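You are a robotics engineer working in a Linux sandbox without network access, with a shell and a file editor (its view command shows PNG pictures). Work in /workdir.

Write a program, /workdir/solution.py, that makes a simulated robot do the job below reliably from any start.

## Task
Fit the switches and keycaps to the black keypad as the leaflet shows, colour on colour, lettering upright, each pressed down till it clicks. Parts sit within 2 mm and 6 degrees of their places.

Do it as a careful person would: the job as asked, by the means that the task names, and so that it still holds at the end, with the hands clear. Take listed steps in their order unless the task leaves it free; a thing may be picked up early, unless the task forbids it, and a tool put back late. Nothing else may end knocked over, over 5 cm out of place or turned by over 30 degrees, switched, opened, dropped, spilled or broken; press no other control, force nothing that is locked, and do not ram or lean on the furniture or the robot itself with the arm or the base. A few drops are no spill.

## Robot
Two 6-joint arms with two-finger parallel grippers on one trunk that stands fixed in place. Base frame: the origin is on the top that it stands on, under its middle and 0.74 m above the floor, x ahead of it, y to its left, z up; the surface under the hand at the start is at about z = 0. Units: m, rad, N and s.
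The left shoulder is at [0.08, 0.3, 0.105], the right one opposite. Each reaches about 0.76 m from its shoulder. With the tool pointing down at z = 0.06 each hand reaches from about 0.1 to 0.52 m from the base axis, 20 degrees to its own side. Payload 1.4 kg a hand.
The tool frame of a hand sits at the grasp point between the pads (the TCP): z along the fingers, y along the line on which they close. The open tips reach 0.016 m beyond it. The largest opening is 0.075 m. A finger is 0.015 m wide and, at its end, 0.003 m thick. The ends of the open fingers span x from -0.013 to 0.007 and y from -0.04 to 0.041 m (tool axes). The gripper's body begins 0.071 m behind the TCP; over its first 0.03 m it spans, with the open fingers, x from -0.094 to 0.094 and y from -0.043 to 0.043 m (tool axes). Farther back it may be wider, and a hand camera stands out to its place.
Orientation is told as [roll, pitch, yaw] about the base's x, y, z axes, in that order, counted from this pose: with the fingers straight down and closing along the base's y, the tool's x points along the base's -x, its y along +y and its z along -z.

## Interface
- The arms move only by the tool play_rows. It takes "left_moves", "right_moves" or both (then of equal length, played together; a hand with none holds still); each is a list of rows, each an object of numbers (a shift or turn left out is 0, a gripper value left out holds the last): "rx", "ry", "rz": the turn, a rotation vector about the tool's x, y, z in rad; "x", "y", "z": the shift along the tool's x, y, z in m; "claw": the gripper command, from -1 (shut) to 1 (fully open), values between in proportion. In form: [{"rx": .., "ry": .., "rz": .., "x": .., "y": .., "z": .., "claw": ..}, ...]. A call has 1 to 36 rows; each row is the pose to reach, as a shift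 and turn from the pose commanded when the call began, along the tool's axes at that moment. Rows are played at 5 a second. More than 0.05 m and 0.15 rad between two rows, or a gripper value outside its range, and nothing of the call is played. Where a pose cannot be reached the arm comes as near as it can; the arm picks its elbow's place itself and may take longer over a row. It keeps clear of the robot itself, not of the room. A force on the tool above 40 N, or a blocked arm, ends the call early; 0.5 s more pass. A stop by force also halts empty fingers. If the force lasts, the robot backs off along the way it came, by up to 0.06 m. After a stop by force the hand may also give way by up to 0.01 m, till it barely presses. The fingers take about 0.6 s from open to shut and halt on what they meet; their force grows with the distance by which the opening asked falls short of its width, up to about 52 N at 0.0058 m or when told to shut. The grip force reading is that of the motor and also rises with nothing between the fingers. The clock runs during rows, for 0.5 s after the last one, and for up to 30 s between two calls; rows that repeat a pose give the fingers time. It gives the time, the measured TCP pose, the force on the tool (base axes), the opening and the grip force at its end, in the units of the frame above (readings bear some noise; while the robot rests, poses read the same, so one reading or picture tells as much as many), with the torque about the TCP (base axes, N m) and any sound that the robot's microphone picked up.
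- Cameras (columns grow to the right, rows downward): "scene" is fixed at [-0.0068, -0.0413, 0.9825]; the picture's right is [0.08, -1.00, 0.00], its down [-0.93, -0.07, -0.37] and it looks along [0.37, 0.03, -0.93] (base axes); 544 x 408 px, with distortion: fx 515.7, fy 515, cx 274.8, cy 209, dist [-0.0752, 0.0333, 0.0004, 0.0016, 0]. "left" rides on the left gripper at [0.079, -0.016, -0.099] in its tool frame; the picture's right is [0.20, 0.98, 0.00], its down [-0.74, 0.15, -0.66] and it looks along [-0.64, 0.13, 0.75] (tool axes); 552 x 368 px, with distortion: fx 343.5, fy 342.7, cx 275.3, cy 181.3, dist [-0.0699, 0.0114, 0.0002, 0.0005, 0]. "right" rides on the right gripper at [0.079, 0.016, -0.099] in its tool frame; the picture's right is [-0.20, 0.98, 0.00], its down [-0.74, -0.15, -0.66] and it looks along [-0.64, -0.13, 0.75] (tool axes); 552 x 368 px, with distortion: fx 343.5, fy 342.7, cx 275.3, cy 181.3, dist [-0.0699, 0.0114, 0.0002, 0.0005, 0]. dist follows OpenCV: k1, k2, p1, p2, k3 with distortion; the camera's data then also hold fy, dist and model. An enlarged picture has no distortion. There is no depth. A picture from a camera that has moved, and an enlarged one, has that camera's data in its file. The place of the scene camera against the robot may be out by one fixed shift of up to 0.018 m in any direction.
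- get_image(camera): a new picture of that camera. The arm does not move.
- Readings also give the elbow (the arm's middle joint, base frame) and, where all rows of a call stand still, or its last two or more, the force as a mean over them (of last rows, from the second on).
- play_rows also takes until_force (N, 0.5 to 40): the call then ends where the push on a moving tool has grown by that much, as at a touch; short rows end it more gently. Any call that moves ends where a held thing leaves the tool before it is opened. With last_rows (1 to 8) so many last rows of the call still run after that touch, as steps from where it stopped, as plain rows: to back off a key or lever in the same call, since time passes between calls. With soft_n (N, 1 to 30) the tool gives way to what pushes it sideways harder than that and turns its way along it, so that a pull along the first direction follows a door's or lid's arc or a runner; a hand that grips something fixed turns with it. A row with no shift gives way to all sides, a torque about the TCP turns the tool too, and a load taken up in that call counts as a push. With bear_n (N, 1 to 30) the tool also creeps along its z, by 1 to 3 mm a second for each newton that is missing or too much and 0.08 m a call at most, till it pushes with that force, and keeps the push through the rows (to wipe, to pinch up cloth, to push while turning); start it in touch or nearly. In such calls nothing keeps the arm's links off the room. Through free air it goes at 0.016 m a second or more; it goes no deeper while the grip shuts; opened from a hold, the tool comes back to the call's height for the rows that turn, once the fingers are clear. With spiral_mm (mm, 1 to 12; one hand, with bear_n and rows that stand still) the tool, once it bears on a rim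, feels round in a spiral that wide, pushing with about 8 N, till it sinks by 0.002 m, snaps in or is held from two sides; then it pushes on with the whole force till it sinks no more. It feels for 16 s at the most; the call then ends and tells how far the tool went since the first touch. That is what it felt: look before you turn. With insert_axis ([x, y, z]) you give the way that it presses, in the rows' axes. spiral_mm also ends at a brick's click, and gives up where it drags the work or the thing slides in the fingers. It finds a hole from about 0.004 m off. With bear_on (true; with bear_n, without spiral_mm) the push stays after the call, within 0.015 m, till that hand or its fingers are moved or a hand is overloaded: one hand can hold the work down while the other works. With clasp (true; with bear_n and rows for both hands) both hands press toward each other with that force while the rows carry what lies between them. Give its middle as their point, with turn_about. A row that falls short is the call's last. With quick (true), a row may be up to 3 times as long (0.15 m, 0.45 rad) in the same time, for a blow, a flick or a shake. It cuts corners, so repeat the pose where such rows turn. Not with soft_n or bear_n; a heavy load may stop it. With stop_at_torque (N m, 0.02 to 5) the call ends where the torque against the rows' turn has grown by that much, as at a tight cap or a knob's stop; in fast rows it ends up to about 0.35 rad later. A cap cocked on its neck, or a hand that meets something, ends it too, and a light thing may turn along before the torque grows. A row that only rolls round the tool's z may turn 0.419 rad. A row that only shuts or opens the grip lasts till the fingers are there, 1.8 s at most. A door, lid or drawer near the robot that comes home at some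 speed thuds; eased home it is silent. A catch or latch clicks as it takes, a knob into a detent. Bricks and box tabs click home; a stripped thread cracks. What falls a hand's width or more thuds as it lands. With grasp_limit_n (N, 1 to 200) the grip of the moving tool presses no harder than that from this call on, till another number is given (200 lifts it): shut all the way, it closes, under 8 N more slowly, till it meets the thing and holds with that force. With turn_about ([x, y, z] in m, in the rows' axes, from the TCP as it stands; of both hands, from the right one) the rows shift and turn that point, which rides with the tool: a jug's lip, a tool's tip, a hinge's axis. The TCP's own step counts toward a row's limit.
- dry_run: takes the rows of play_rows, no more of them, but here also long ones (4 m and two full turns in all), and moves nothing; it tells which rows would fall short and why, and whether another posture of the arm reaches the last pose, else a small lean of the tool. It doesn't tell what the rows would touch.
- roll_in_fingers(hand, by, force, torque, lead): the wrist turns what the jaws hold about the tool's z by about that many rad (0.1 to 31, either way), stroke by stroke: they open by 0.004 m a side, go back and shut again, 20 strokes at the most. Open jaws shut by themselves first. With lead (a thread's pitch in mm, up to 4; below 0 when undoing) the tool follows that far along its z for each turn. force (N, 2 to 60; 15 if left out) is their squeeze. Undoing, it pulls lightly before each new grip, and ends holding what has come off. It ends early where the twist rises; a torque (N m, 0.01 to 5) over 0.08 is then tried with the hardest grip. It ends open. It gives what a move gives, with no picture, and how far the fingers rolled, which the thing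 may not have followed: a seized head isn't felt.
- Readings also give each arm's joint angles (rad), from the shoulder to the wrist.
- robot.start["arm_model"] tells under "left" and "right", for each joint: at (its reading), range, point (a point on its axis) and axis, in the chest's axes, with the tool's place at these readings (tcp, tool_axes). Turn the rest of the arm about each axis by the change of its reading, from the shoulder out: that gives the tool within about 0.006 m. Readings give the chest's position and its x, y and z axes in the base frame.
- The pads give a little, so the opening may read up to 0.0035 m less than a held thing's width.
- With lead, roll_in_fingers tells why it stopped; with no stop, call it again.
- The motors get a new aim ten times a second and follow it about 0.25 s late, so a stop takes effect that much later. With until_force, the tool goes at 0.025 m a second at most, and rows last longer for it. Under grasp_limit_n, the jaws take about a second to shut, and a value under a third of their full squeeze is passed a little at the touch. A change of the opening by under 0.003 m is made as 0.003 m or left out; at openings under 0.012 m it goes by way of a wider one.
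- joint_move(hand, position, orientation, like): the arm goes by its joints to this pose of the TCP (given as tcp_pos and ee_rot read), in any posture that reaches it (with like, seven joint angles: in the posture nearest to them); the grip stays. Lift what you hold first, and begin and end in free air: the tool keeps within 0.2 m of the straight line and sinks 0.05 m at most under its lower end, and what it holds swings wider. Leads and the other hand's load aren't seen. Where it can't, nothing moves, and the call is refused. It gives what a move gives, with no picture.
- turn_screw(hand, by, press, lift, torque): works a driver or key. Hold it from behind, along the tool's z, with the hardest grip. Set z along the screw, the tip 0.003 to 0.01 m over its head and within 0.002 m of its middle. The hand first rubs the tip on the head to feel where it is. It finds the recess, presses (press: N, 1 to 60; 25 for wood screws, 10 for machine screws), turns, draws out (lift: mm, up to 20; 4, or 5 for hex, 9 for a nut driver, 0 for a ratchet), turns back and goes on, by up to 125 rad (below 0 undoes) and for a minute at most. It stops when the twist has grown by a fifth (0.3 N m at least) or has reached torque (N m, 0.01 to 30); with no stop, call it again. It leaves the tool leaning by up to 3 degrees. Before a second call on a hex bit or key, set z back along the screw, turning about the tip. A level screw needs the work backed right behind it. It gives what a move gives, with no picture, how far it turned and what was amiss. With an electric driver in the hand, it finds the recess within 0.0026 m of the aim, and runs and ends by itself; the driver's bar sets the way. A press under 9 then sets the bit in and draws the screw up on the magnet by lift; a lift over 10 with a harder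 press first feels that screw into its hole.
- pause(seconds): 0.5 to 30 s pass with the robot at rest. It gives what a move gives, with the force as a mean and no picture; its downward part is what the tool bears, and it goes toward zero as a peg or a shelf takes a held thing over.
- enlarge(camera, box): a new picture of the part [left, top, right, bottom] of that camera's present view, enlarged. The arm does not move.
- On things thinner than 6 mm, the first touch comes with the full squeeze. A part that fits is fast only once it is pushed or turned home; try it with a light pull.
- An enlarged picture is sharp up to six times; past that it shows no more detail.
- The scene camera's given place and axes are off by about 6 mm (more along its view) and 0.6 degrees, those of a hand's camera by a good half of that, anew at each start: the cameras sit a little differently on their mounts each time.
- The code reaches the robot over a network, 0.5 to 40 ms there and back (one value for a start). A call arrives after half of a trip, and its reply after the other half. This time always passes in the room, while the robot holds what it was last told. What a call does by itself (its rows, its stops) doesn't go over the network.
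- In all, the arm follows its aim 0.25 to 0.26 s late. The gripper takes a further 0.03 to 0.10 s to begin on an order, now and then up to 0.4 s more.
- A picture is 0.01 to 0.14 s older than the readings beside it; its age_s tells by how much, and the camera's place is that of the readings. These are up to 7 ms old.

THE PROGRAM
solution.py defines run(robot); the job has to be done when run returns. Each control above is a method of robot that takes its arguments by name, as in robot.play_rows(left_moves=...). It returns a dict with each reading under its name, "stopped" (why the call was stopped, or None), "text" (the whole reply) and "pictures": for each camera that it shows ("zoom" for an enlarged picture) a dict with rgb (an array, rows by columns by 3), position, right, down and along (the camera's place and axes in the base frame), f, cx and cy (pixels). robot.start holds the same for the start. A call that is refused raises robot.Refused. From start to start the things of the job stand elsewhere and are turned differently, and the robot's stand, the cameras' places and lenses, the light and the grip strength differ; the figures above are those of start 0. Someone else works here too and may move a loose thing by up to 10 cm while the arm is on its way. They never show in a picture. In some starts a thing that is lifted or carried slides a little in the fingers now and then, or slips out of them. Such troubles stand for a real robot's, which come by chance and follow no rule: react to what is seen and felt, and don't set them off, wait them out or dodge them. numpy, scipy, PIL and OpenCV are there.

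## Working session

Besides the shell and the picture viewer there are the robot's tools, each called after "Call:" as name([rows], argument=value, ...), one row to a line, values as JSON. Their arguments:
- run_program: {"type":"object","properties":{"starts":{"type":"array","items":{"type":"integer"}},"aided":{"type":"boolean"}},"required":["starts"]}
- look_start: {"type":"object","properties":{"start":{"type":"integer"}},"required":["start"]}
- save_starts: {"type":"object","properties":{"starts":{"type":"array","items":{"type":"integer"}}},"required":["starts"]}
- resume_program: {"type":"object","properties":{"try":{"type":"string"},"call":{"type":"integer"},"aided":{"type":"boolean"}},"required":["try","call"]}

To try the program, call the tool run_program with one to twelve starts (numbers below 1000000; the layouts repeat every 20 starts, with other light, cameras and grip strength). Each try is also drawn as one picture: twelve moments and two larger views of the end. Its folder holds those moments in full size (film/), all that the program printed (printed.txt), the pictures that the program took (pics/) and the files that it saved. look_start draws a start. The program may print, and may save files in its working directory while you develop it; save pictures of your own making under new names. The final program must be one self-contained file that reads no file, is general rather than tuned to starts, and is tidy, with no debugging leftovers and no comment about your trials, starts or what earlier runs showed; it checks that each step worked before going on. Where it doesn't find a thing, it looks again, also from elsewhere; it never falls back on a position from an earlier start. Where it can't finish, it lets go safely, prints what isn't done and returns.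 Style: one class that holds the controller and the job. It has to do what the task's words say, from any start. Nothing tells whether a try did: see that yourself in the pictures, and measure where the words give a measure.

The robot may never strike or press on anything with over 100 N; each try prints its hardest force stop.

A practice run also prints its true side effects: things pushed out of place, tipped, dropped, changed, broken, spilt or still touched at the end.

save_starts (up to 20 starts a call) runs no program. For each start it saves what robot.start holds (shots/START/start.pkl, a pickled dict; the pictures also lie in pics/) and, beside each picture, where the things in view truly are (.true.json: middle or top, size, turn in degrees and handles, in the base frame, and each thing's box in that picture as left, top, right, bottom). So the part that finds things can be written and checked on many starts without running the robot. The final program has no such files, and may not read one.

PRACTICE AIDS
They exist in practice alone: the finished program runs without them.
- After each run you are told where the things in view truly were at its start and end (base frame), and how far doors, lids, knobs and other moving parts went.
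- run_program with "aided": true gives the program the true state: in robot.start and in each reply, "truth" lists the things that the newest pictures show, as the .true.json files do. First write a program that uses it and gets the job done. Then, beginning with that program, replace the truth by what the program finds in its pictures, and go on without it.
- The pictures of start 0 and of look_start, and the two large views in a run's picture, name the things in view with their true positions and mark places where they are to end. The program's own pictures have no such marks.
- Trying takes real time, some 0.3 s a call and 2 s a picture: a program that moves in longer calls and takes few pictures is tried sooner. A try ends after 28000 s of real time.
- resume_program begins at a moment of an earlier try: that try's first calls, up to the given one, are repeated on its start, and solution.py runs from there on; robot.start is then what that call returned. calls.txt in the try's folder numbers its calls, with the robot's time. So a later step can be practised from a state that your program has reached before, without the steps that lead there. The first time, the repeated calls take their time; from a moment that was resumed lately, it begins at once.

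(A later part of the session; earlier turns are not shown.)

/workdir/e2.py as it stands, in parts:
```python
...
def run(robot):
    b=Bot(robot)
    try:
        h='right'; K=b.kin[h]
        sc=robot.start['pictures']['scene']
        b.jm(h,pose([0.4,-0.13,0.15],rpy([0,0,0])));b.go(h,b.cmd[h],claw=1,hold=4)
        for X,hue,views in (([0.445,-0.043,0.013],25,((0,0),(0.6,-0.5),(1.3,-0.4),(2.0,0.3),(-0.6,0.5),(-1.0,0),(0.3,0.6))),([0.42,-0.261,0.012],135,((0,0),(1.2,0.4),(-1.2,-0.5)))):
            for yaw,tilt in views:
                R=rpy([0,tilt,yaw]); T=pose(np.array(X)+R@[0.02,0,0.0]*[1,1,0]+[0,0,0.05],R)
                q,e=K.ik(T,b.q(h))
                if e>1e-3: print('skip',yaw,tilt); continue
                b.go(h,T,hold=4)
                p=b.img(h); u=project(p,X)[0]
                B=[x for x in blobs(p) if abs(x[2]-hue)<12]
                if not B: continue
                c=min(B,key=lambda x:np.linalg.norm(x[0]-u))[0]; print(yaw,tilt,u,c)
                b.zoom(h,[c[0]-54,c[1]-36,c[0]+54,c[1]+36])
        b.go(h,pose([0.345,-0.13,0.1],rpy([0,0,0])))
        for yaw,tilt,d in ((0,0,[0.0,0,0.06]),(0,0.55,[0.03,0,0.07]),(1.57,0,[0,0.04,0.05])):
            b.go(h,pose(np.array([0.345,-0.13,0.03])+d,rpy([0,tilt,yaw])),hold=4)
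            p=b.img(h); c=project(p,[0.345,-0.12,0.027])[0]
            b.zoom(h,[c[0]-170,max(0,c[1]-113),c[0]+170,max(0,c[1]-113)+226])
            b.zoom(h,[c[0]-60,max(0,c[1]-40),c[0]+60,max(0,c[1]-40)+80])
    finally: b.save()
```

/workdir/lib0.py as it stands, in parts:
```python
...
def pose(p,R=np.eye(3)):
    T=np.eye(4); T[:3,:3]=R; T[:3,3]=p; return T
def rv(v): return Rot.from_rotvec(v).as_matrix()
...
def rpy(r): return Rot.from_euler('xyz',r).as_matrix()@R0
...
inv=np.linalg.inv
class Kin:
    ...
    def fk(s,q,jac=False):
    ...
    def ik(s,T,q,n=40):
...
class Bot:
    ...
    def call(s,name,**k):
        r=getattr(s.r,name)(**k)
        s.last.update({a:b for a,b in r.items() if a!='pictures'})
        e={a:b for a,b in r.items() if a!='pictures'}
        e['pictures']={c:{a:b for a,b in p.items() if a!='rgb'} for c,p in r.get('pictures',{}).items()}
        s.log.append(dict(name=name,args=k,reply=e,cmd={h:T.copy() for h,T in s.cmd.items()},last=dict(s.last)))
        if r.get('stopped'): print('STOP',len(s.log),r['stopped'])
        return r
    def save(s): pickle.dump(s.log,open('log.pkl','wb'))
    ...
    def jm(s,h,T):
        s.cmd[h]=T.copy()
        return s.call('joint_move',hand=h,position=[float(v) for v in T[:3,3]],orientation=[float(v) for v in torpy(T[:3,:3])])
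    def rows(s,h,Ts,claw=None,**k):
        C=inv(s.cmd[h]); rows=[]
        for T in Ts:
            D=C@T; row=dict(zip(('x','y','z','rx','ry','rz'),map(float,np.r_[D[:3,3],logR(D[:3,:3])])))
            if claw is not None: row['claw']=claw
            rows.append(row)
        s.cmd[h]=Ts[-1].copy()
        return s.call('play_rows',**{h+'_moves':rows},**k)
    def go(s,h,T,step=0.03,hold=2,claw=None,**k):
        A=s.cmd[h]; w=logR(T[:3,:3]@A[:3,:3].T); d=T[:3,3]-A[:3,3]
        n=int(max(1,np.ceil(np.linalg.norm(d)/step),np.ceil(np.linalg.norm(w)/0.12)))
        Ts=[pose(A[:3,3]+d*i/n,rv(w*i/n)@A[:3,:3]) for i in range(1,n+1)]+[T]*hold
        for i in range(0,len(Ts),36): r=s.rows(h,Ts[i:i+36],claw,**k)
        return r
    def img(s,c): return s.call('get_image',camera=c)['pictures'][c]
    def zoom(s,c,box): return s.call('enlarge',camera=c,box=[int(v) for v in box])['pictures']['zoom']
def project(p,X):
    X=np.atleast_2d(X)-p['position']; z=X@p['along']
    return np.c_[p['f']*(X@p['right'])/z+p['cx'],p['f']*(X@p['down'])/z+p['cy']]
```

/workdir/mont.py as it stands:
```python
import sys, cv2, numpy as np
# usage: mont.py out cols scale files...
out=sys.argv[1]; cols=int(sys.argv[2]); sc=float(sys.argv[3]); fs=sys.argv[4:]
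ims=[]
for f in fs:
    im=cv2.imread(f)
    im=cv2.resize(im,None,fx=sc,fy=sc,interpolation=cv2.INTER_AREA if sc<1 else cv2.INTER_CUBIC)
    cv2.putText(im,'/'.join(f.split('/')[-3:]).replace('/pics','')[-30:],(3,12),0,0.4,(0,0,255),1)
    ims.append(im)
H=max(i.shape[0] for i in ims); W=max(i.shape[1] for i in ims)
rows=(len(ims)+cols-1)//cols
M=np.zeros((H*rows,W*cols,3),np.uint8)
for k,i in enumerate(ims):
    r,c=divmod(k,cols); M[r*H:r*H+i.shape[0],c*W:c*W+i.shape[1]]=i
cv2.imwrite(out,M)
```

```bash
cd /workdir; cat > reach.py <<'EOF'
exec(open('lib0.py').read())
st=pickle.load(open('shots/0/start.pkl','rb')); K=Kin(st,'right')
print(K.ik(pose([0.4,-0.13,0.15],rpy([0,0,0])),K.q0))
for z in (0.025,0.06,0.10):
  print('z',z,'  rows: tilt(+ = camera down), cols: yaw 0,30,...,180')
  for tilt in (-35,-20,0,20,35,50):
    out=[]
    for yaw in range(0,181,30):
        ok=[]
        for r in np.arange(0.12,0.72,0.02):
            R=rpy([0,-np.radians(tilt),np.radians(yaw)])
            q,e=K.ik(pose([0.06+r,-0.3,z],R),[0,.6,1.3,1.2,1.57,-min(1.9,np.radians(yaw))],25)
            if e<5e-4: ok.append(r)
        out.append('%.2f-%.2f'%(min(ok),max(ok)) if ok else '    -    ')
    print('%4d'%tilt,' '.join(out))
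print(rpy([0,-0.5,0])@[0.079,0,-0.099])
EOF
python3 reach.py; sed -i 's/pose(\[0.4,-0.13,0.15\]/pose([0.38,-0.13,0.11]/' e2.py; cat lib0.py e2.py > solution.py
```

```text
(array([0.41671704, 0.64951445, 0.85158533, 1.51589   , 1.57082366,
       0.41661059]), np.float64(0.03924565755498541))
z 0.025   rows: tilt(+ = camera down), cols: yaw 0,30,...,180
 -35 0.12-0.24 0.12-0.26 0.12-0.34 0.12-0.48 0.12-0.58 0.12-0.18     -    
 -20 0.12-0.34 0.12-0.36 0.12-0.40 0.12-0.48 0.12-0.56 0.12-0.14     -    
   0 0.12-0.46 0.12-0.46 0.12-0.48 0.12-0.50 0.12-0.52     -         -    
  20 0.12-0.54 0.12-0.54 0.12-0.52 0.12-0.50     -         -         -    
  35 0.12-0.60 0.12-0.60 0.12-0.56 0.16-0.48     -         -         -    
  50 0.16-0.68 0.12-0.64 0.14-0.58 0.32-0.46     -         -         -    
z 0.06   rows: tilt(+ = camera down), cols: yaw 0,30,...,180
 -35 0.12-0.20 0.12-0.22 0.12-0.30 0.12-0.46 0.12-0.58 0.12-0.18     -    
 -20 0.12-0.30 0.12-0.32 0.12-0.38 0.12-0.46 0.12-0.54 0.12-0.14     -    
   0 0.12-0.44 0.12-0.44 0.12-0.46 0.12-0.48 0.12-0.50     -         -    
  20 0.12-0.52 0.12-0.52 0.12-0.50 0.12-0.48     -         -         -    
  35 0.12-0.60 0.12-0.58 0.12-0.54 0.16-0.46     -         -         -    
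  50 0.14-0.66 0.12-0.64 0.14-0.58 0.32-0.42     -         -         -    
z 0.1   rows: tilt(+ = camera down), cols: yaw 0,30,...,180
 -35     -         -     0.12-0.22 0.12-0.42 0.12-0.56 0.14-0.18     -    
 -20 0.12-0.24 0.12-0.26 0.12-0.32 0.12-0.44 0.12-0.52 0.12-0.14     -    
   0 0.12-0.40 0.12-0.40 0.12-0.42 0.12-0.44 0.12-0.46     -         -    
  20 0.12-0.52 0.12-0.50 0.12-0.48 0.12-0.44     -         -         -    
  35 0.12-0.58 0.12-0.56 0.12-0.52 0.16-0.42     -         -         -    
  50 0.12-0.64 0.12-0.62 0.14-0.56 0.32-0.34     -         -         -    
[-0.11679215  0.          0.04900606]
```

Call:
run_program(starts=[0], aided=true)

```text
start 0: the program crashed; ended at 22 s after 20 calls; force stops 0; side effects: none; picture: runs/008_start0/film.png
truly, at the start (base frame, m): red key switch middle [0.461, -0.097, 0.013], turned 127.0 degrees; red keycap middle [0.473, -0.16, 0.012], turned -84.0 degrees; yellow key switch middle [0.432, 0.195, 0.013], turned 24.0 degrees; yellow keycap middle [0.469, -0.331, 0.012], turned 88.0 degrees; green key switch middle [0.413, 0.014, 0.013], turned -179.0 degrees; green keycap middle [0.42, -0.261, 0.012], turned -77.0 degrees; blue key switch middle [0.461, -0.22, 0.013], turned 138.0 degrees; blue keycap middle [0.347, -0.236, 0.012], turned -26.0 degrees; orange key switch middle [0.445, -0.043, 0.013], turned 119.0 degrees; orange keycap middle [0.417, -0.448, 0.012], turned 95.0 degrees; keypad case middle [0.345, -0.13, 0.022], turned -90.0 degrees; grey job board middle [0.355, -0.13, 0.008], turned -90.0 degrees; keypad leaflet middle [0.63, -0.13, 0.133], turned -90.0 degrees
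truly, at the end (base frame, m): red key switch middle [0.461, -0.097, 0.013], turned 127.0 degrees; red keycap middle [0.473, -0.16, 0.012], turned -84.0 degrees; yellow key switch middle [0.432, 0.195, 0.013], turned 24.0 degrees; yellow keycap middle [0.469, -0.331, 0.012], turned 88.0 degrees; green key switch middle [0.413, 0.014, 0.013], turned -179.0 degrees; green keycap middle [0.355, -0.314, 0.012], turned -68.0 degrees; blue key switch middle [0.461, -0.22, 0.013], turned 138.0 degrees; blue keycap middle [0.347, -0.236, 0.012], turned -26.0 degrees; orange key switch middle [0.445, -0.043, 0.013], turned 119.0 degrees; orange keycap middle [0.417, -0.448, 0.012], turned 95.0 degrees; keypad case middle [0.345, -0.13, 0.022], turned -90.0 degrees; grey job board middle [0.355, -0.13, 0.008], turned -90.0 degrees; keypad leaflet middle [0.63, -0.13, 0.133], turned -90.0 degrees
0 0 [261.04328392 119.82363616] [282.42781457 121.65430464]
0.6 -0.5 [283.6256623  99.4018857] [311.98074074 123.62222222]
1.3 -0.4 [270.5055046   92.36373812] [284.08959538 116.41618497]
skip 2.0 0.3
skip -0.6 0.5
-1.0 0 [285.88103344 131.22795714] [294.18331053 127.22435021]
skip 0.3 0.6
0 0 [284.9761511  147.33802244] [146.76949443  42.87832048]
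1.2 0.4 [297.03101384 164.43808496] [356.41025641  20.38927739]
Traceback (most recent call last):
  File "solution.py", line 97, in run
    b.zoom(h,[c[0]-54,c[1]-36,c[0]+54,c[1]+36])
    ~~~~~~^^^^^^^^^^^^^^^^^^^^^^^^^^^^^^^^^^^^^
  File "solution.py", line 72, in zoom
    def zoom(s,c,box): return s.call('enlarge',camera=c,box=[int(v) for v in box])['pictures']['zoom']
                              ~~~~~~^^^^^^^^^^^^^^^^^^^^^^^^^^^^^^^^^^^^^^^^^^^^^^
  File "solution.py", line 44, in call
    r=getattr(s.r,name)(**k)
Refused: -15 is not a number from 0 to 368
```

```bash
cd /workdir; P=runs/008_start0/pics; python3 mont.py v/a.png 2 1.6 $(ls $P/*zoom.png | head -4)
```

```text
(no output)
```

View /workdir/v/a.png

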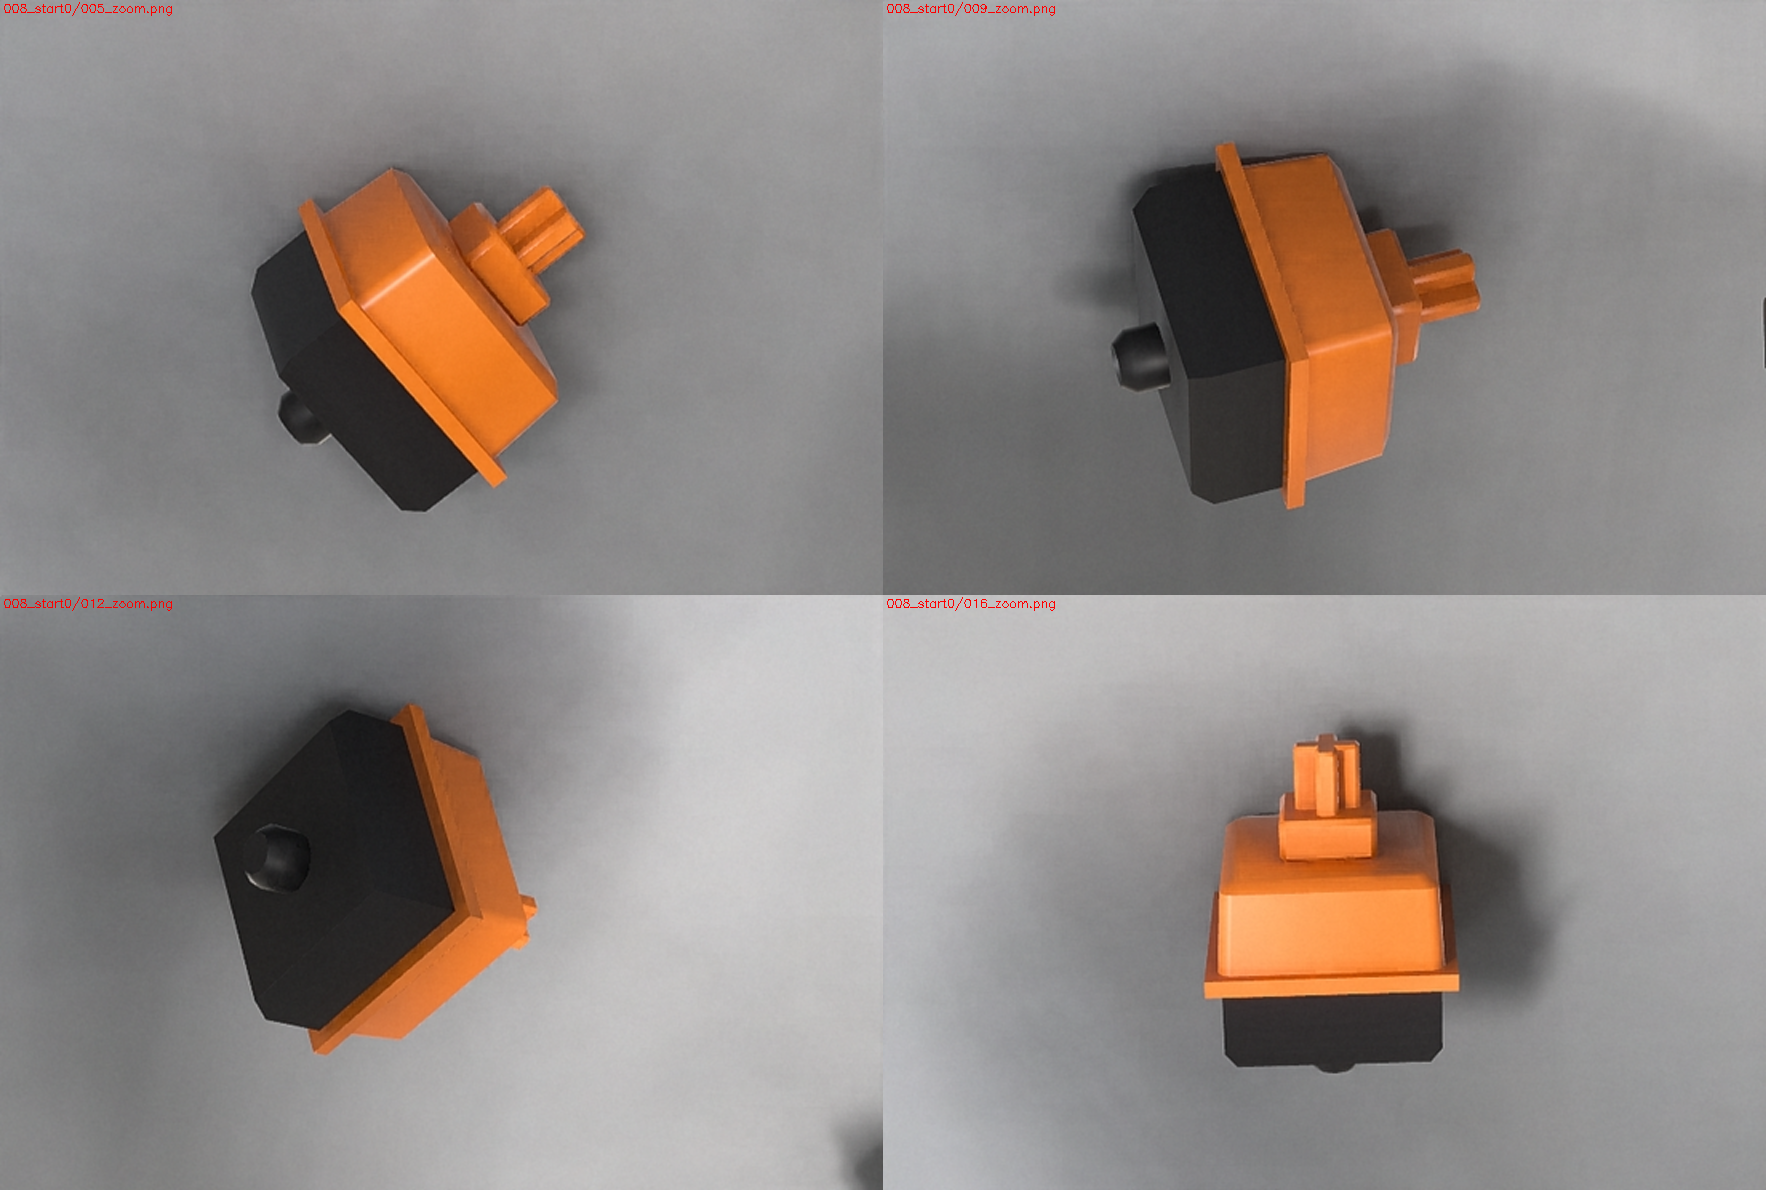

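```bash
cd /workdir
python3 - <<'EOF'
s=open('lib0.py').read()
s=s.replace("    def zoom(s,c,box): return s.call('enlarge',camera=c,box=[int(v) for v in box])['pictures']['zoom']\n",
"""    def zoom(s,c,box): return s.call('enlarge',camera=c,box=[int(v) for v in box])['pictures']['zoom']
    def zoomat(s,c,u,w):
        h=w*2/3; x=np.clip(u[0]-w/2,0,552-w); y=np.clip(u[1]-h/2,0,368-h)
        return s.zoom(c,[x,y,x+w,y+h])
""")
open('lib0.py','w').write(s)
EOF
cat > e3.py <<'EOF'
def blobs(p):
    hsv=cv2.cvtColor(p['rgb'].astype(np.float32)/255,cv2.COLOR_RGB2HSV)
    m=((hsv[...,1]>0.45)&(hsv[...,2]>0.25)).astype(np.uint8)
    n,L,st,c=cv2.connectedComponentsWithStats(m)
    return [(c[i],st[i,4],np.median((hsv[...,0][L==i]+60)%360-60)) for i in range(1,n) if st[i,4]>60]
def run(robot):
    b=Bot(robot); rng=np.random.default_rng(0)
    truth={t['name']:t for t in robot.start['truth']}
    try:
        kp=np.array(truth['keypad case']['centre'])
        h='right'; K=b.kin[h]
        b.jm(h,pose([0.38,-0.2,0.11],rpy([0,0,0])));b.go(h,b.cmd[h],claw=1,hold=4)
        for name,hue,views in (('yellow keycap',46,((0,0),(1.2,0.4),(-1.2,-0.5),(0.5,0.6))),('red key switch',2,((1.2,0),(-0.8,0),(-1.4,-0.3))),('nest',0,((0,0),(1.3,-0.3)))):
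            for yaw,tilt in views:
                if name!='nest': X={t['name']:t for t in b.last['truth']}.get(name,truth[name])['centre']
                else: X=kp+[0.03,0.147,-0.01]
                R=rpy([0,-tilt,yaw]); T=pose(np.array(X)+R@[0.02,0,0.0]*[1,1,0]+[0,0,0.04],R)
                q,e=K.ik(T,b.q(h))
                if e>1e-3: print('skip',yaw,tilt); continue
                b.go(h,T,hold=4)
                p=b.img(h); u=project(p,X)[0]
                B=[x for x in blobs(p) if abs(x[2]-hue)<12]
                if name=='nest': b.zoomat(h,u+[15,0],150); continue
                if not B: continue
                c=min(B,key=lambda x:np.linalg.norm(x[0]-u))[0]
                b.zoomat(h,c,108)
        b.go(h,pose(kp+[0,0,0.07],rpy([0,0,0])))
        n=0
        while n<45:
            R=rpy([rng.uniform(-.15,.15),-rng.uniform(-0.5,0.35),rng.uniform(-1.4,2.2)])
            T=pose(kp+[0,0.01,rng.uniform(0.05,0.11)],R)
            cam=T[:3,3]+R@[0.079,0.016,-0.099]; d=R@[-0.55,-0.11,0.83]
            hit=cam+d*(0.027-cam[2])/d[2]; T[:2,3]+=(kp+[0,0.01,0]-hit)[:2]
            if K.ik(T,b.q(h))[1]>1e-3: continue
            b.go(h,T,hold=4); b.zoom(h,[66,0,486,280]); n+=1
            if n%9==0:
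                for sg in (1,-1):
                    q,_=K.ik(T,b.q(h)); b.rows(h,[K.fk(q+sg*np.array([1,-1,-1,1,1,1])*0.04)]*3); b.go(h,T,step=0.005,hold=3); b.zoom(h,[66,0,486,280])
    finally: b.save()
EOF
cat lib0.py e3.py > solution.py
```

```text
(no output)
```

Call:
run_program(starts=[0,2], aided=true)

```text
start 0: the program ran to its end; ended at 217 s after 144 calls; force stops 0; side effects: none; picture: runs/009_start0/film.png
truly, at the start (base frame, m): red key switch middle [0.461, -0.097, 0.013], turned 127.0 degrees; red keycap middle [0.473, -0.16, 0.012], turned -84.0 degrees; yellow key switch middle [0.432, 0.195, 0.013], turned 24.0 degrees; yellow keycap middle [0.469, -0.331, 0.012], turned 88.0 degrees; green key switch middle [0.413, 0.014, 0.013], turned -179.0 degrees; green keycap middle [0.42, -0.261, 0.012], turned -77.0 degrees; blue key switch middle [0.461, -0.22, 0.013], turned 138.0 degrees; blue keycap middle [0.347, -0.236, 0.012], turned -26.0 degrees; orange key switch middle [0.445, -0.043, 0.013], turned 119.0 degrees; orange keycap middle [0.417, -0.448, 0.012], turned 95.0 degrees; keypad case middle [0.345, -0.13, 0.022], turned -90.0 degrees; grey job board middle [0.355, -0.13, 0.008], turned -90.0 degrees; keypad leaflet middle [0.63, -0.13, 0.133], turned -90.0 degrees
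truly, at the end (base frame, m): red key switch middle [0.461, -0.097, 0.013], turned 127.0 degrees; red keycap middle [0.473, -0.16, 0.012], turned -84.0 degrees; yellow key switch middle [0.432, 0.195, 0.013], turned 24.0 degrees; yellow keycap middle [0.469, -0.331, 0.012], turned 88.0 degrees; green key switch middle [0.413, 0.014, 0.013], turned -179.0 degrees; green keycap middle [0.42, -0.261, 0.012], turned -77.0 degrees; blue key switch middle [0.461, -0.22, 0.013], turned 138.0 degrees; blue keycap middle [0.278, -0.215, 0.012], turned -47.0 degrees; orange key switch middle [0.445, -0.043, 0.013], turned 119.0 degrees; orange keycap middle [0.417, -0.448, 0.012], turned 95.0 degrees; keypad case middle [0.345, -0.13, 0.022], turned -90.0 degrees; grey job board middle [0.355, -0.13, 0.008], turned -90.0 degrees; keypad leaflet middle [0.63, -0.13, 0.133], turned -90.0 degrees
skip -1.2 -0.5
skip 1.3 -0.3

start 2: the program ran to its end; ended at 226 s after 147 calls; force stops 0; side effects: none; picture: runs/009_start2/film.png
truly, at the start (base frame, m): red key switch middle [0.39, -0.044, 0.013], turned 80.0 degrees; red keycap middle [0.373, -0.287, 0.012], turned 104.0 degrees; yellow key switch middle [0.3, 0.179, 0.013], turned 71.0 degrees; yellow keycap middle [0.317, -0.214, 0.012], turned 73.0 degrees; green key switch middle [0.296, 0.06, 0.013], turned -53.0 degrees; green keycap middle [0.317, 0.02, 0.012], turned 125.0 degrees; blue key switch middle [0.354, 0.1, 0.013], turned 124.0 degrees; blue keycap middle [0.381, -0.081, 0.012], turned 162.0 degrees; orange key switch middle [0.317, -0.181, 0.013], turned -36.0 degrees; orange keycap middle [0.361, -0.363, 0.012], turned -72.0 degrees; keypad case middle [0.295, -0.08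, 0.022], turned -90.0 degrees; grey job board middle [0.305, -0.08, 0.008], turned -90.0 degrees; keypad leaflet middle [0.58, -0.08, 0.133], turned -90.0 degrees
truly, at the end (base frame, m): red key switch middle [0.39, -0.044, 0.013], turned 80.0 degrees; red keycap middle [0.373, -0.287, 0.012], turned 104.0 degrees; yellow key switch middle [0.3, 0.179, 0.013], turned 71.0 degrees; yellow keycap middle [0.317, -0.214, 0.012], turned 73.0 degrees; green key switch middle [0.296, 0.06, 0.013], turned -53.0 degrees; green keycap middle [0.317, 0.02, 0.012], turned 125.0 degrees; blue key switch middle [0.354, 0.1, 0.013], turned 124.0 degrees; blue keycap middle [0.381, -0.081, 0.012], turned 162.0 degrees; orange key switch middle [0.317, -0.181, 0.013], turned -36.0 degrees; orange keycap middle [0.361, -0.363, 0.012], turned -72.0 degrees; keypad case middle [0.295, -0.08, 0.022], turned -90.0 degrees; grey job board middle [0.305, -0.08, 0.008], turned -90.0 degrees; keypad leaflet middle [0.58, -0.08, 0.133], turned -90.0 degrees
skip 1.3 -0.3
```

```bash
cd /workdir; P=runs/009_start0/pics; python3 mont.py v/a.png 3 1 $(ls $P/*zoom.png | sed -n '1,3p;7,12p')
```

```text
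(no output)
```

View /workdir/v/a.png

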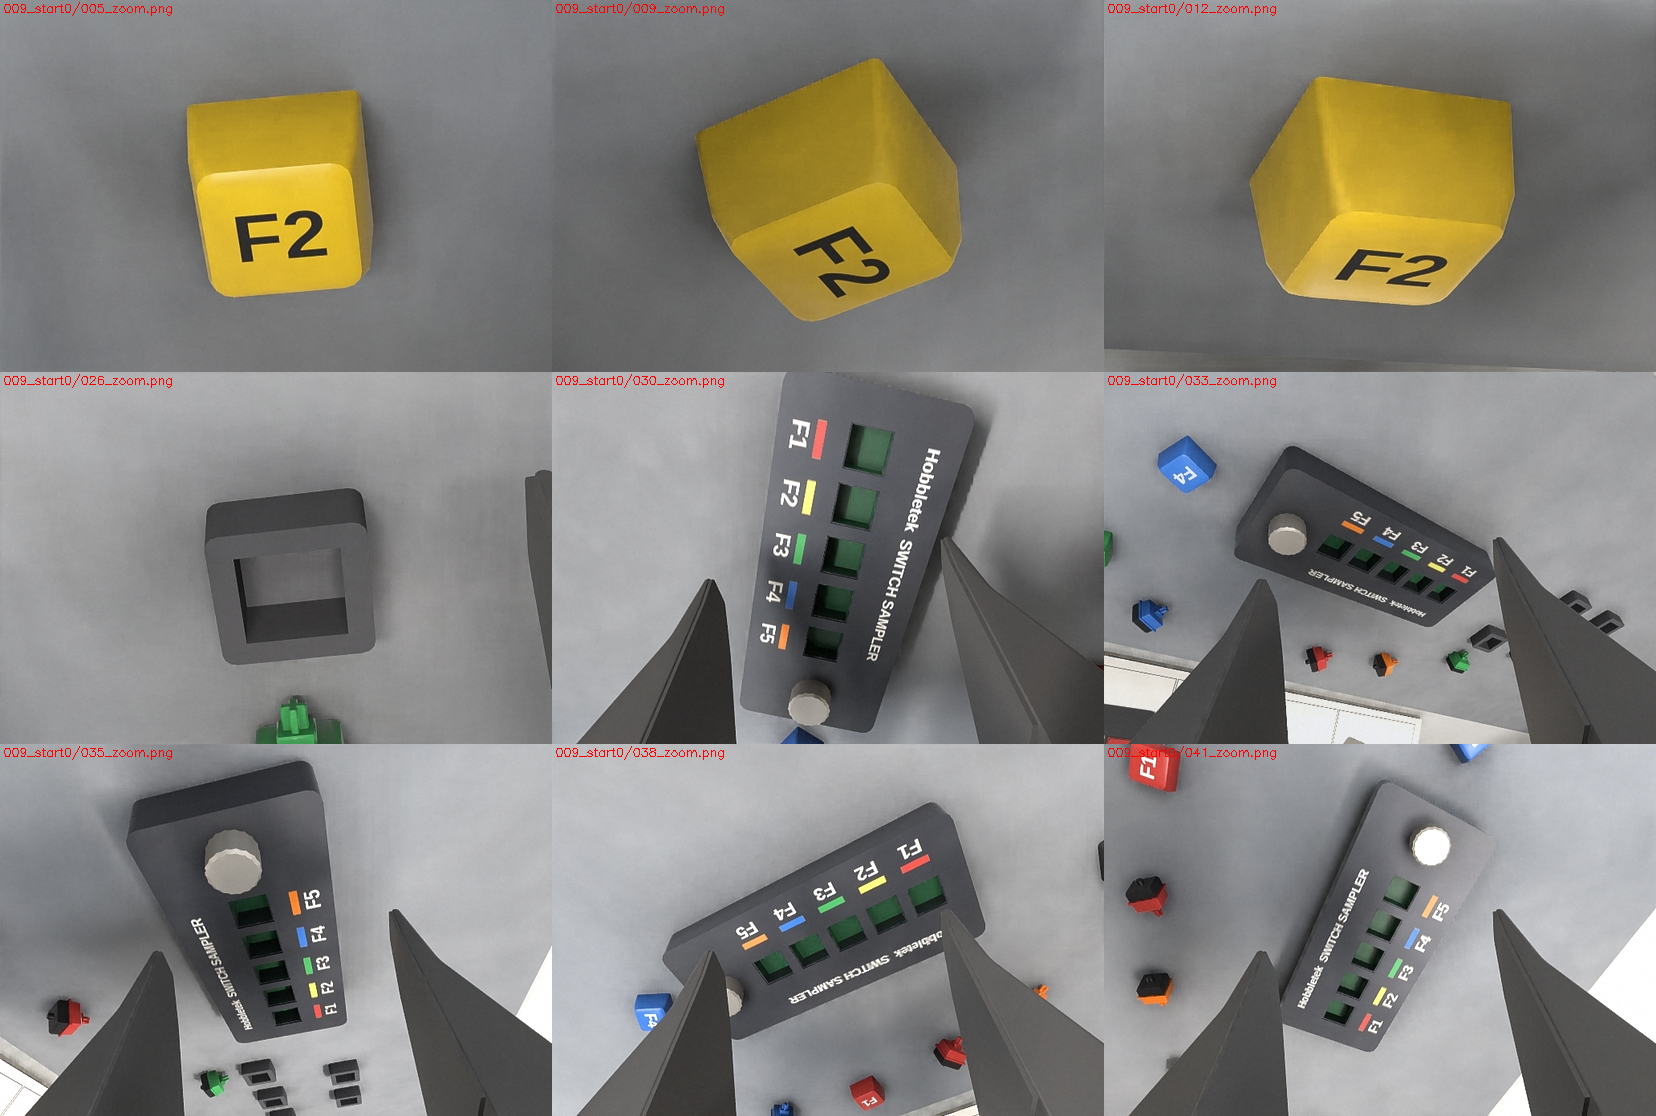

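```bash
cd /workdir; cat > vis0.py <<'EOF'
exec(open('/workdir/lib0.py').read())
import glob, json
from scipy.spatial import ConvexHull
from scipy.ndimage import map_coordinates, gaussian_filter1d
HUE=dict(red=2,orange=23,yellow=46,green=134,blue=218)
def loadpics(d):
    L=pickle.load(open(d+'/log.pkl','rb')); fs=[f for f in sorted(glob.glob(d+'/pics/*.png')) if '/000_' not in f]; out=[]
    for i,e in enumerate(L):
        for c,p in e['reply']['pictures'].items():
            p=dict(p); p['file']=fs[len(out)]; p['rgb']=cv2.imread(p['file'])[...,::-1].copy(); p['kind']=c; p['e']=e; p['call']=i+1
            p['T']=pose(p['position'],Rot.from_matrix(np.c_[p['right'],p['down'],p['along']]).as_matrix()); out.append(p)
    return out
def ring(wx,wy,z,r=0,n=3,dy=0,slope=0):
    if r==0: P=np.array([[sx*wx/2,sy*wy/2] for sx,sy in((1,1),(-1,1),(-1,-1),(1,-1))])
    else:
        P=np.array([[sx*(wx/2-r)+r*np.cos(a),sy*(wy/2-r)+r*np.sin(a)] for k,(sx,sy) in enumerate(((1,1),(-1,1),(-1,-1),(1,-1))) for a in k*np.pi/2+np.linspace(0,np.pi/2,n+1)])
    return np.c_[P+[0,dy],z+slope*P[:,1]]*1e-3
def circle(r,z,n=16):
    a=np.arange(n)*2*np.pi/n; return np.c_[r*np.cos(a),r*np.sin(a),np.full(n,z)]*1e-3
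def solid(label,*rings):
    V=np.vstack(rings); H=ConvexHull(V); E=[]
    for f,(tri,nb) in enumerate(zip(H.simplices,H.neighbors)):
        for k in range(3):
            g=nb[k]
            if g>f and H.equations[f,:3]@H.equations[g,:3]<0.99999: E.append((*np.delete(tri,k),f,g))
    return dict(label=label,V=V,eq=H.equations,E=np.array(E),pl=np.unique(H.equations.round(7),axis=0))
def cast(model,o,D):
    best=np.full(len(D),np.inf); who=np.full(len(D),-1)
    for k,s in enumerate(model):
        den=D@s['pl'][:,:3].T; num=-(s['pl'][:,:3]@o+s['pl'][:,3])
        t=num/np.where(abs(den)<1e-12,1e-12,den)
        t0=np.where(den<0,t,-np.inf).max(1); t1=np.where(den>=0,t,np.inf).min(1)
        hit=(t0<t1)&(t0<best); best[hit]=t0[hit]; who[hit]=k
    return who
def proj(p,X): return X[:,:2]/X[:,2:]*p['f']+[p['cx'],p['cy']]
def tr(T,X): return X@T[:3,:3].T+T[:3,3]
def rays(p,u): return np.c_[(u-[p['cx'],p['cy']])/p['f'],np.ones(len(u))]
def outline(p,model,T,gap=4):
    o=inv(T)[:3,3]; out=[]; px=T[2,3]/p['f']
    for k,s in enumerate(model):
        front=s['eq'][:,:3]@o+s['eq'][:,3]>0
        c=proj(p,tr(T,s['V'])); mid=c.mean(0)
        for i,j,f,g in s['E'][front[s['E'][:,2]]!=front[s['E'][:,3]]]:
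            d=c[j]-c[i]; L=np.hypot(*d); m=int(L/gap)
            if m<1: continue
            n=np.array([d[1],-d[0]])/L
            if n@(c[i]-mid)<0: n=-n
            for t in (np.arange(m)+.5)/m: out.append((k,i,j,t,*n,*(s['V'][i]*(1-t)+s['V'][j]*t)))
    S=np.array(out); X=S[:,6:9]; n=S[:,4:6]; u=proj(p,tr(T,X))
    lab=np.array([s['label'] for s in model]+[0])
    w=[cast(model,o,rays(p,u+a*n)@T[:3,:3]) for a in(-0.2,0.2,2.5,-2.5)]
    li,lo=lab[w[0]],lab[w[1]]
    ok=(w[0]==S[:,0])&(li!=lo)&(lab[w[2]]==lo)&(lab[w[3]]==li)
    return S[ok],li[ok],lo[ok]
def channels(p,hue):
    im=p['rgb'].astype(np.float32); m=im.mean(2); sat=np.ptp(im,axis=2)/(im.max(2)+1)
    ok=(sat<0.25)&(m>40)&(m<240); im=im/np.median(im[ok]/m[ok,None],0)
    w=cv2.cvtColor(np.float32([[[hue,1,1]]]),cv2.COLOR_HSV2RGB)[0,0]; w-=w.mean(); w/=np.linalg.norm(w)
    return im@w,im.mean(2)
def measure(ch,u,n,sign,R,mn):
    s=np.arange(-R-3,R+3.01,0.5); P=u[:,None]+s[None,:,None]*n[:,None]; t=n[:,::-1]*[1,-1]
    prof=sum(map_coordinates(ch,[P[...,1]+a*t[:,1:],P[...,0]+a*t[:,:1]],order=1,mode='nearest') for a in(-1,0,1))/3
    g=-sign[:,None]*gaussian_filter1d(prof,1.6,axis=1,order=1)*2
    sc=g*np.exp(-0.5*(s/(R+.5))**2); sc[:,:5]=0; sc[:,-5:]=0
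    k=sc.argmax(1).clip(4,len(s)-5); idx=np.arange(len(u)); a,b,c=g[idx,k-1],g[idx,k],g[idx,k+1]
    off=s[k]+0.5*np.clip((a-c)/(2*np.minimum(a-2*b+c,-1e-6)),-1,1)
    H,W=ch.shape; ins=(u[:,0]>R+2)&(u[:,0]<W-R-3)&(u[:,1]>R+2)&(u[:,1]<H-R-3)
    return off,(b>mn)&ins
def jac(p,T,X,n):
    C=tr(T,X); G=np.c_[n,-(n*C[:,:2]).sum(1)/C[:,2]]*(p['f']/C[:,2:])
    return np.c_[G,np.cross(C-T[:3,3],G)]
def step(T,d): return pose(T[:3,3]+d[:3],rv(d[3:])@T[:3,:3])
def observe(p,ch,model,T,R):
    S,li,lo=outline(p,model,T); X=S[:,6:9]; n=S[:,4:6]; u=proj(p,tr(T,X))
    col=(li==1)|(lo==1)
    o1,k1=measure(ch[0],u,n,np.where(li==1,1,-1),R,3); o2,k2=measure(ch[1],u,n,-np.ones(len(u)),R,2)
    off=np.where(col,o1,o2); ok=np.where(col,k1,k2)
    return S[ok],(u+off[:,None]*n)[ok],len(S)
def track(p,ch,model,T,Rs=(20,12,8,5,3,2,2)):
    for R in Rs:
        S,m,N=observe(p,ch,model,T,R); X=S[:,6:9]; n=S[:,4:6]
        for it in range(4):
            r=((m-proj(p,tr(T,X)))*n).sum(1); w=1/(1+(r/max(0.5,R/4))**2); Jm=jac(p,T,X,n)
            Hm=Jm.T@(w[:,None]*Jm)+np.diag([0,0,1e4,300,300,300])*R
            T=step(T,np.linalg.solve(Hm,Jm.T@(w*r)))
    return T,(abs(r)<1).sum()/N,np.sqrt((w*r*r).sum()/w.sum())
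def labels(p,model,T,sc,size):
    im=np.zeros(size,np.uint8); o=inv(T)[2,3]
    zs=[s['V'][:,2].mean() for s in model]
    for k in sorted(range(len(model)),key=lambda k:-abs(zs[k]-o)):
        cv2.fillConvexPoly(im,cv2.convexHull((proj(p,tr(T,model[k]['V']))*sc*16).astype(np.int32)),model[k]['label'],shift=4)
    return im
def init(p,ch,model,Rs,depth):
    col=(ch[0]>0.25*ch[1])&(ch[0]>12); n,L,st,c=cv2.connectedComponentsWithStats(col.astype(np.uint8))
    k=1+np.argmax(st[1:,4]/(1+np.hypot(*(c[1:]-[276,184]).T)/60)**2); obs=(L==k).astype(np.uint8); obs[(ch[1]<0.45*np.median(ch[1]))&~col]=2
    small=obs[::4,::4]; best=[]
    for R in Rs:
        T=pose(rays(p,c[k][None])[0]*depth,R)
        for it in range(3):
            im=labels(p,model,T,.25,small.shape); y,x=np.nonzero(im==1)
            if len(x)==0: break
            u=proj(p,T[None,:3,3])[0]; f=np.sqrt(len(x)*16/st[k,4])
            T[:3,3]=rays(p,(c[k]-(np.array([x.mean(),y.mean()])*4-u)/f)[None])[0]*T[2,3]*f
        im=labels(p,model,T,.25,small.shape)
        best.append((((im==small)&(im>0)).sum()/((im>0)|(small==1)).sum(),T))
    return max(best,key=lambda b:b[0])
def draw(p,model,T,sc=1):
    im=cv2.resize(p['rgb'][...,::-1],None,fx=sc,fy=sc,interpolation=cv2.INTER_CUBIC); S,li,lo=outline(p,model,T)
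    for u in proj(p,tr(T,S[:,6:9])): cv2.circle(im,tuple((((u+.5)*sc-.5)*16).astype(int)),10,(255,0,255),-1,shift=4)
    return im
SW=dict(lw=13.9,lz=-5,bw=12.1,bz=-6,pr=2,pz=-8.6,pr2=1.3,pz2=-9.3,fz=1,tw0=14.2,tw1=12.6,tz=6.6,tr=0.7,sx=6.5,sy=5,sz=9,cw=4.1,ct=1.3,cz=12.6)
def switch(d):
    return [solid(2,circle(d['pr2'],d['pz2']),circle(d['pr'],d['pz']),circle(d['pr'],d['bz'])),
      solid(2,ring(d['bw'],d['bw'],d['bz']),ring(d['lw'],d['lw'],d['lz']),ring(d['lw'],d['lw'],0)),
      solid(1,ring(15.6,15.6,0),ring(15.6,15.6,d['fz'])),
      solid(1,ring(d['tw0'],d['tw0'],d['fz'],d['tr']),ring(d['tw1'],d['tw1'],d['tz'],d['tr'])),
      solid(1,ring(d['sx'],d['sy'],d['tz']),ring(d['sx'],d['sy'],d['sz'])),
      solid(1,ring(d['cw'],d['ct'],d['sz']),ring(d['cw'],d['ct'],d['cz'])),
      solid(1,ring(d['ct'],d['cw'],d['sz']),ring(d['ct'],d['cw'],d['cz']))]
CAP=dict(r0=0.8,wx=14.5,wy=14.5,z=11.5,r1=2,dy=0,slope=0)
def cap(d): return [solid(1,ring(18,18,0,d['r0']),ring(d['wx'],d['wy'],d['z'],d['r1'],4,d['dy'],d['slope']))]
def bundle(views,make,d,rounds=4):
    keys=list(d)
    for rd in range(rounds):
        M=make(d); Ms=[make({**d,k:d[k]+1e-3}) for k in keys]; Hs=np.eye(len(keys))*2.; g=np.zeros(len(keys))
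        for v in views:
            p,ch=v['p'],v['ch']; v['T'],v['q'],v['rms']=track(p,ch,M,v['T'],(6,3,2) if rd<2 else (2,2)); T=v['T']
            S,m,N=observe(p,ch,M,T,6 if rd<2 else 2); n=S[:,4:6]; X=S[:,6:9]
            f=lambda MM:((proj(p,tr(T,np.array([MM[int(k)]['V'][int(i)]*(1-t)+MM[int(k)]['V'][int(j)]*t for k,i,j,t in S[:,:4]])))-m)*n).sum(1)
            r=f(M); D=np.array([(f(MM)-r)/1e-3 for MM in Ms]).T; w=1/(1+(r/(2 if rd<2 else .6))**2); Jm=jac(p,T,X,n)
            A=Jm.T@(w[:,None]*Jm); B=Jm.T@(w[:,None]*D)
            Hs+=D.T@(w[:,None]*D)-B.T@np.linalg.solve(A,B); g+=D.T@(w*r)-B.T@np.linalg.solve(A,Jm.T@(w*r))
        dd=-np.linalg.solve(Hs,g); d={k:d[k]+x for k,x in zip(keys,dd)}
    return d
EOF
cat > dims.py <<'EOF'
exec(open('vis0.py').read())
Z=[[p for p in loadpics(d) if p['kind']=='zoom' and p['f']>1500] for d in('runs/008_start0','runs/009_start0','runs/009_start2')]
print([len(z) for z in Z])
sw=[(p,23) for p in Z[0][:4]]+[(p,2) for p in Z[1][3:6]+Z[2][4:7]]
cp=[(p,46) for p in Z[1][:3]+Z[2][:4]]
ims=[]
for pics,make,d,tilt in((sw,switch,SW,102),(cp,cap,CAP,0)):
    views=[]
    for p,hue in pics:
        ch=channels(p,hue); Rs=[p['T'][:3,:3].T@rv([0,0,a])@rv([np.radians(tilt),0,0]) for a in np.radians(np.arange(0,360,10))]
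        if tilt==0:
            y=[t for t in p['e']['reply']['truth'] if t['name']=='yellow keycap'][0]['yaw']; Rs=[p['T'][:3,:3].T@rv([0,0,np.radians(y)])]
        s,T=init(p,ch,make(d),Rs,0.17); T,q,rms=track(p,ch,make(d),T); views.append(dict(p=p,ch=ch,T=T))
    d=bundle(views,make,d,8); print({k:round(float(v),2) for k,v in d.items()})
    for v in views:
        W=v['p']['T']@v['T']; print('q %.2f rms %.2f'%(v['q'],v['rms']),W[:3,3].round(4),'tilt %.1f'%np.degrees(np.arccos(W[2,2])))
    ims+=[draw(v['p'],make(d),v['T'],2)[50:-50,200:-200] for v in views[1:4]]
cv2.imwrite('v/a.png',np.vstack([np.hstack(ims[:3]),np.hstack(ims[3:])]))
EOF
python3 dims.py
```

```text
[5, 6, 7]
{'lw': 13.6, 'lz': -4.25, 'bw': 12.19, 'bz': -5.48, 'pr': 1.82, 'pz': -7.5, 'pr2': 1.19, 'pz2': -8.35, 'fz': 1.03, 'tw0': 13.96, 'tw1': 13.33, 'tz': 6.32, 'tr': 0.82, 'sx': 5.83, 'sy': 5.59, 'sz': 9.3, 'cw': 3.98, 'ct': 0.88, 'cz': 13.22}
q 0.88 rms 0.27 [ 0.4489 -0.0362  0.0154] tilt 101.0
q 0.85 rms 0.31 [ 0.4491 -0.0324  0.0237] tilt 99.3
q 0.99 rms 0.15 [ 0.4475 -0.0352  0.0199] tilt 99.8
q 0.91 rms 0.26 [ 0.4491 -0.0407  0.0156] tilt 100.5
q 0.97 rms 0.18 [ 0.4635 -0.0923  0.0141] tilt 101.7
q 0.88 rms 0.22 [ 0.4667 -0.0991  0.0157] tilt 102.0
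q 0.76 rms 0.31 [ 0.4648 -0.101   0.0162] tilt 101.3
q 0.86 rms 0.27 [ 0.3841 -0.0433  0.0131] tilt 100.0
q 0.89 rms 0.26 [ 0.3854 -0.0362  0.0152] tilt 98.4
q 0.88 rms 0.25 [ 0.3893 -0.0351  0.019 ] tilt 97.5
{'r0': 0.8, 'wx': 15.35, 'wy': 15.88, 'z': 10.99, 'r1': 1.92, 'dy': 0.28, 'slope': 0.0}
q 0.86 rms 0.28 [ 0.4717 -0.3362  0.0094] tilt 4.2
q 0.79 rms 0.30 [ 0.4699 -0.3366  0.0121] tilt 2.5
q 0.75 rms 0.33 [ 0.4703 -0.3363  0.017 ] tilt 4.0
q 0.86 rms 0.39 [ 0.3095 -0.2069  0.0081] tilt 3.2
q 0.81 rms 0.30 [ 0.3169 -0.2147  0.0079] tilt 3.2
q 0.94 rms 0.19 [ 0.3159 -0.2055  0.0105] tilt 4.8
q 0.78 rms 0.29 [ 0.312  -0.2113  0.0095] tilt 1.8
```

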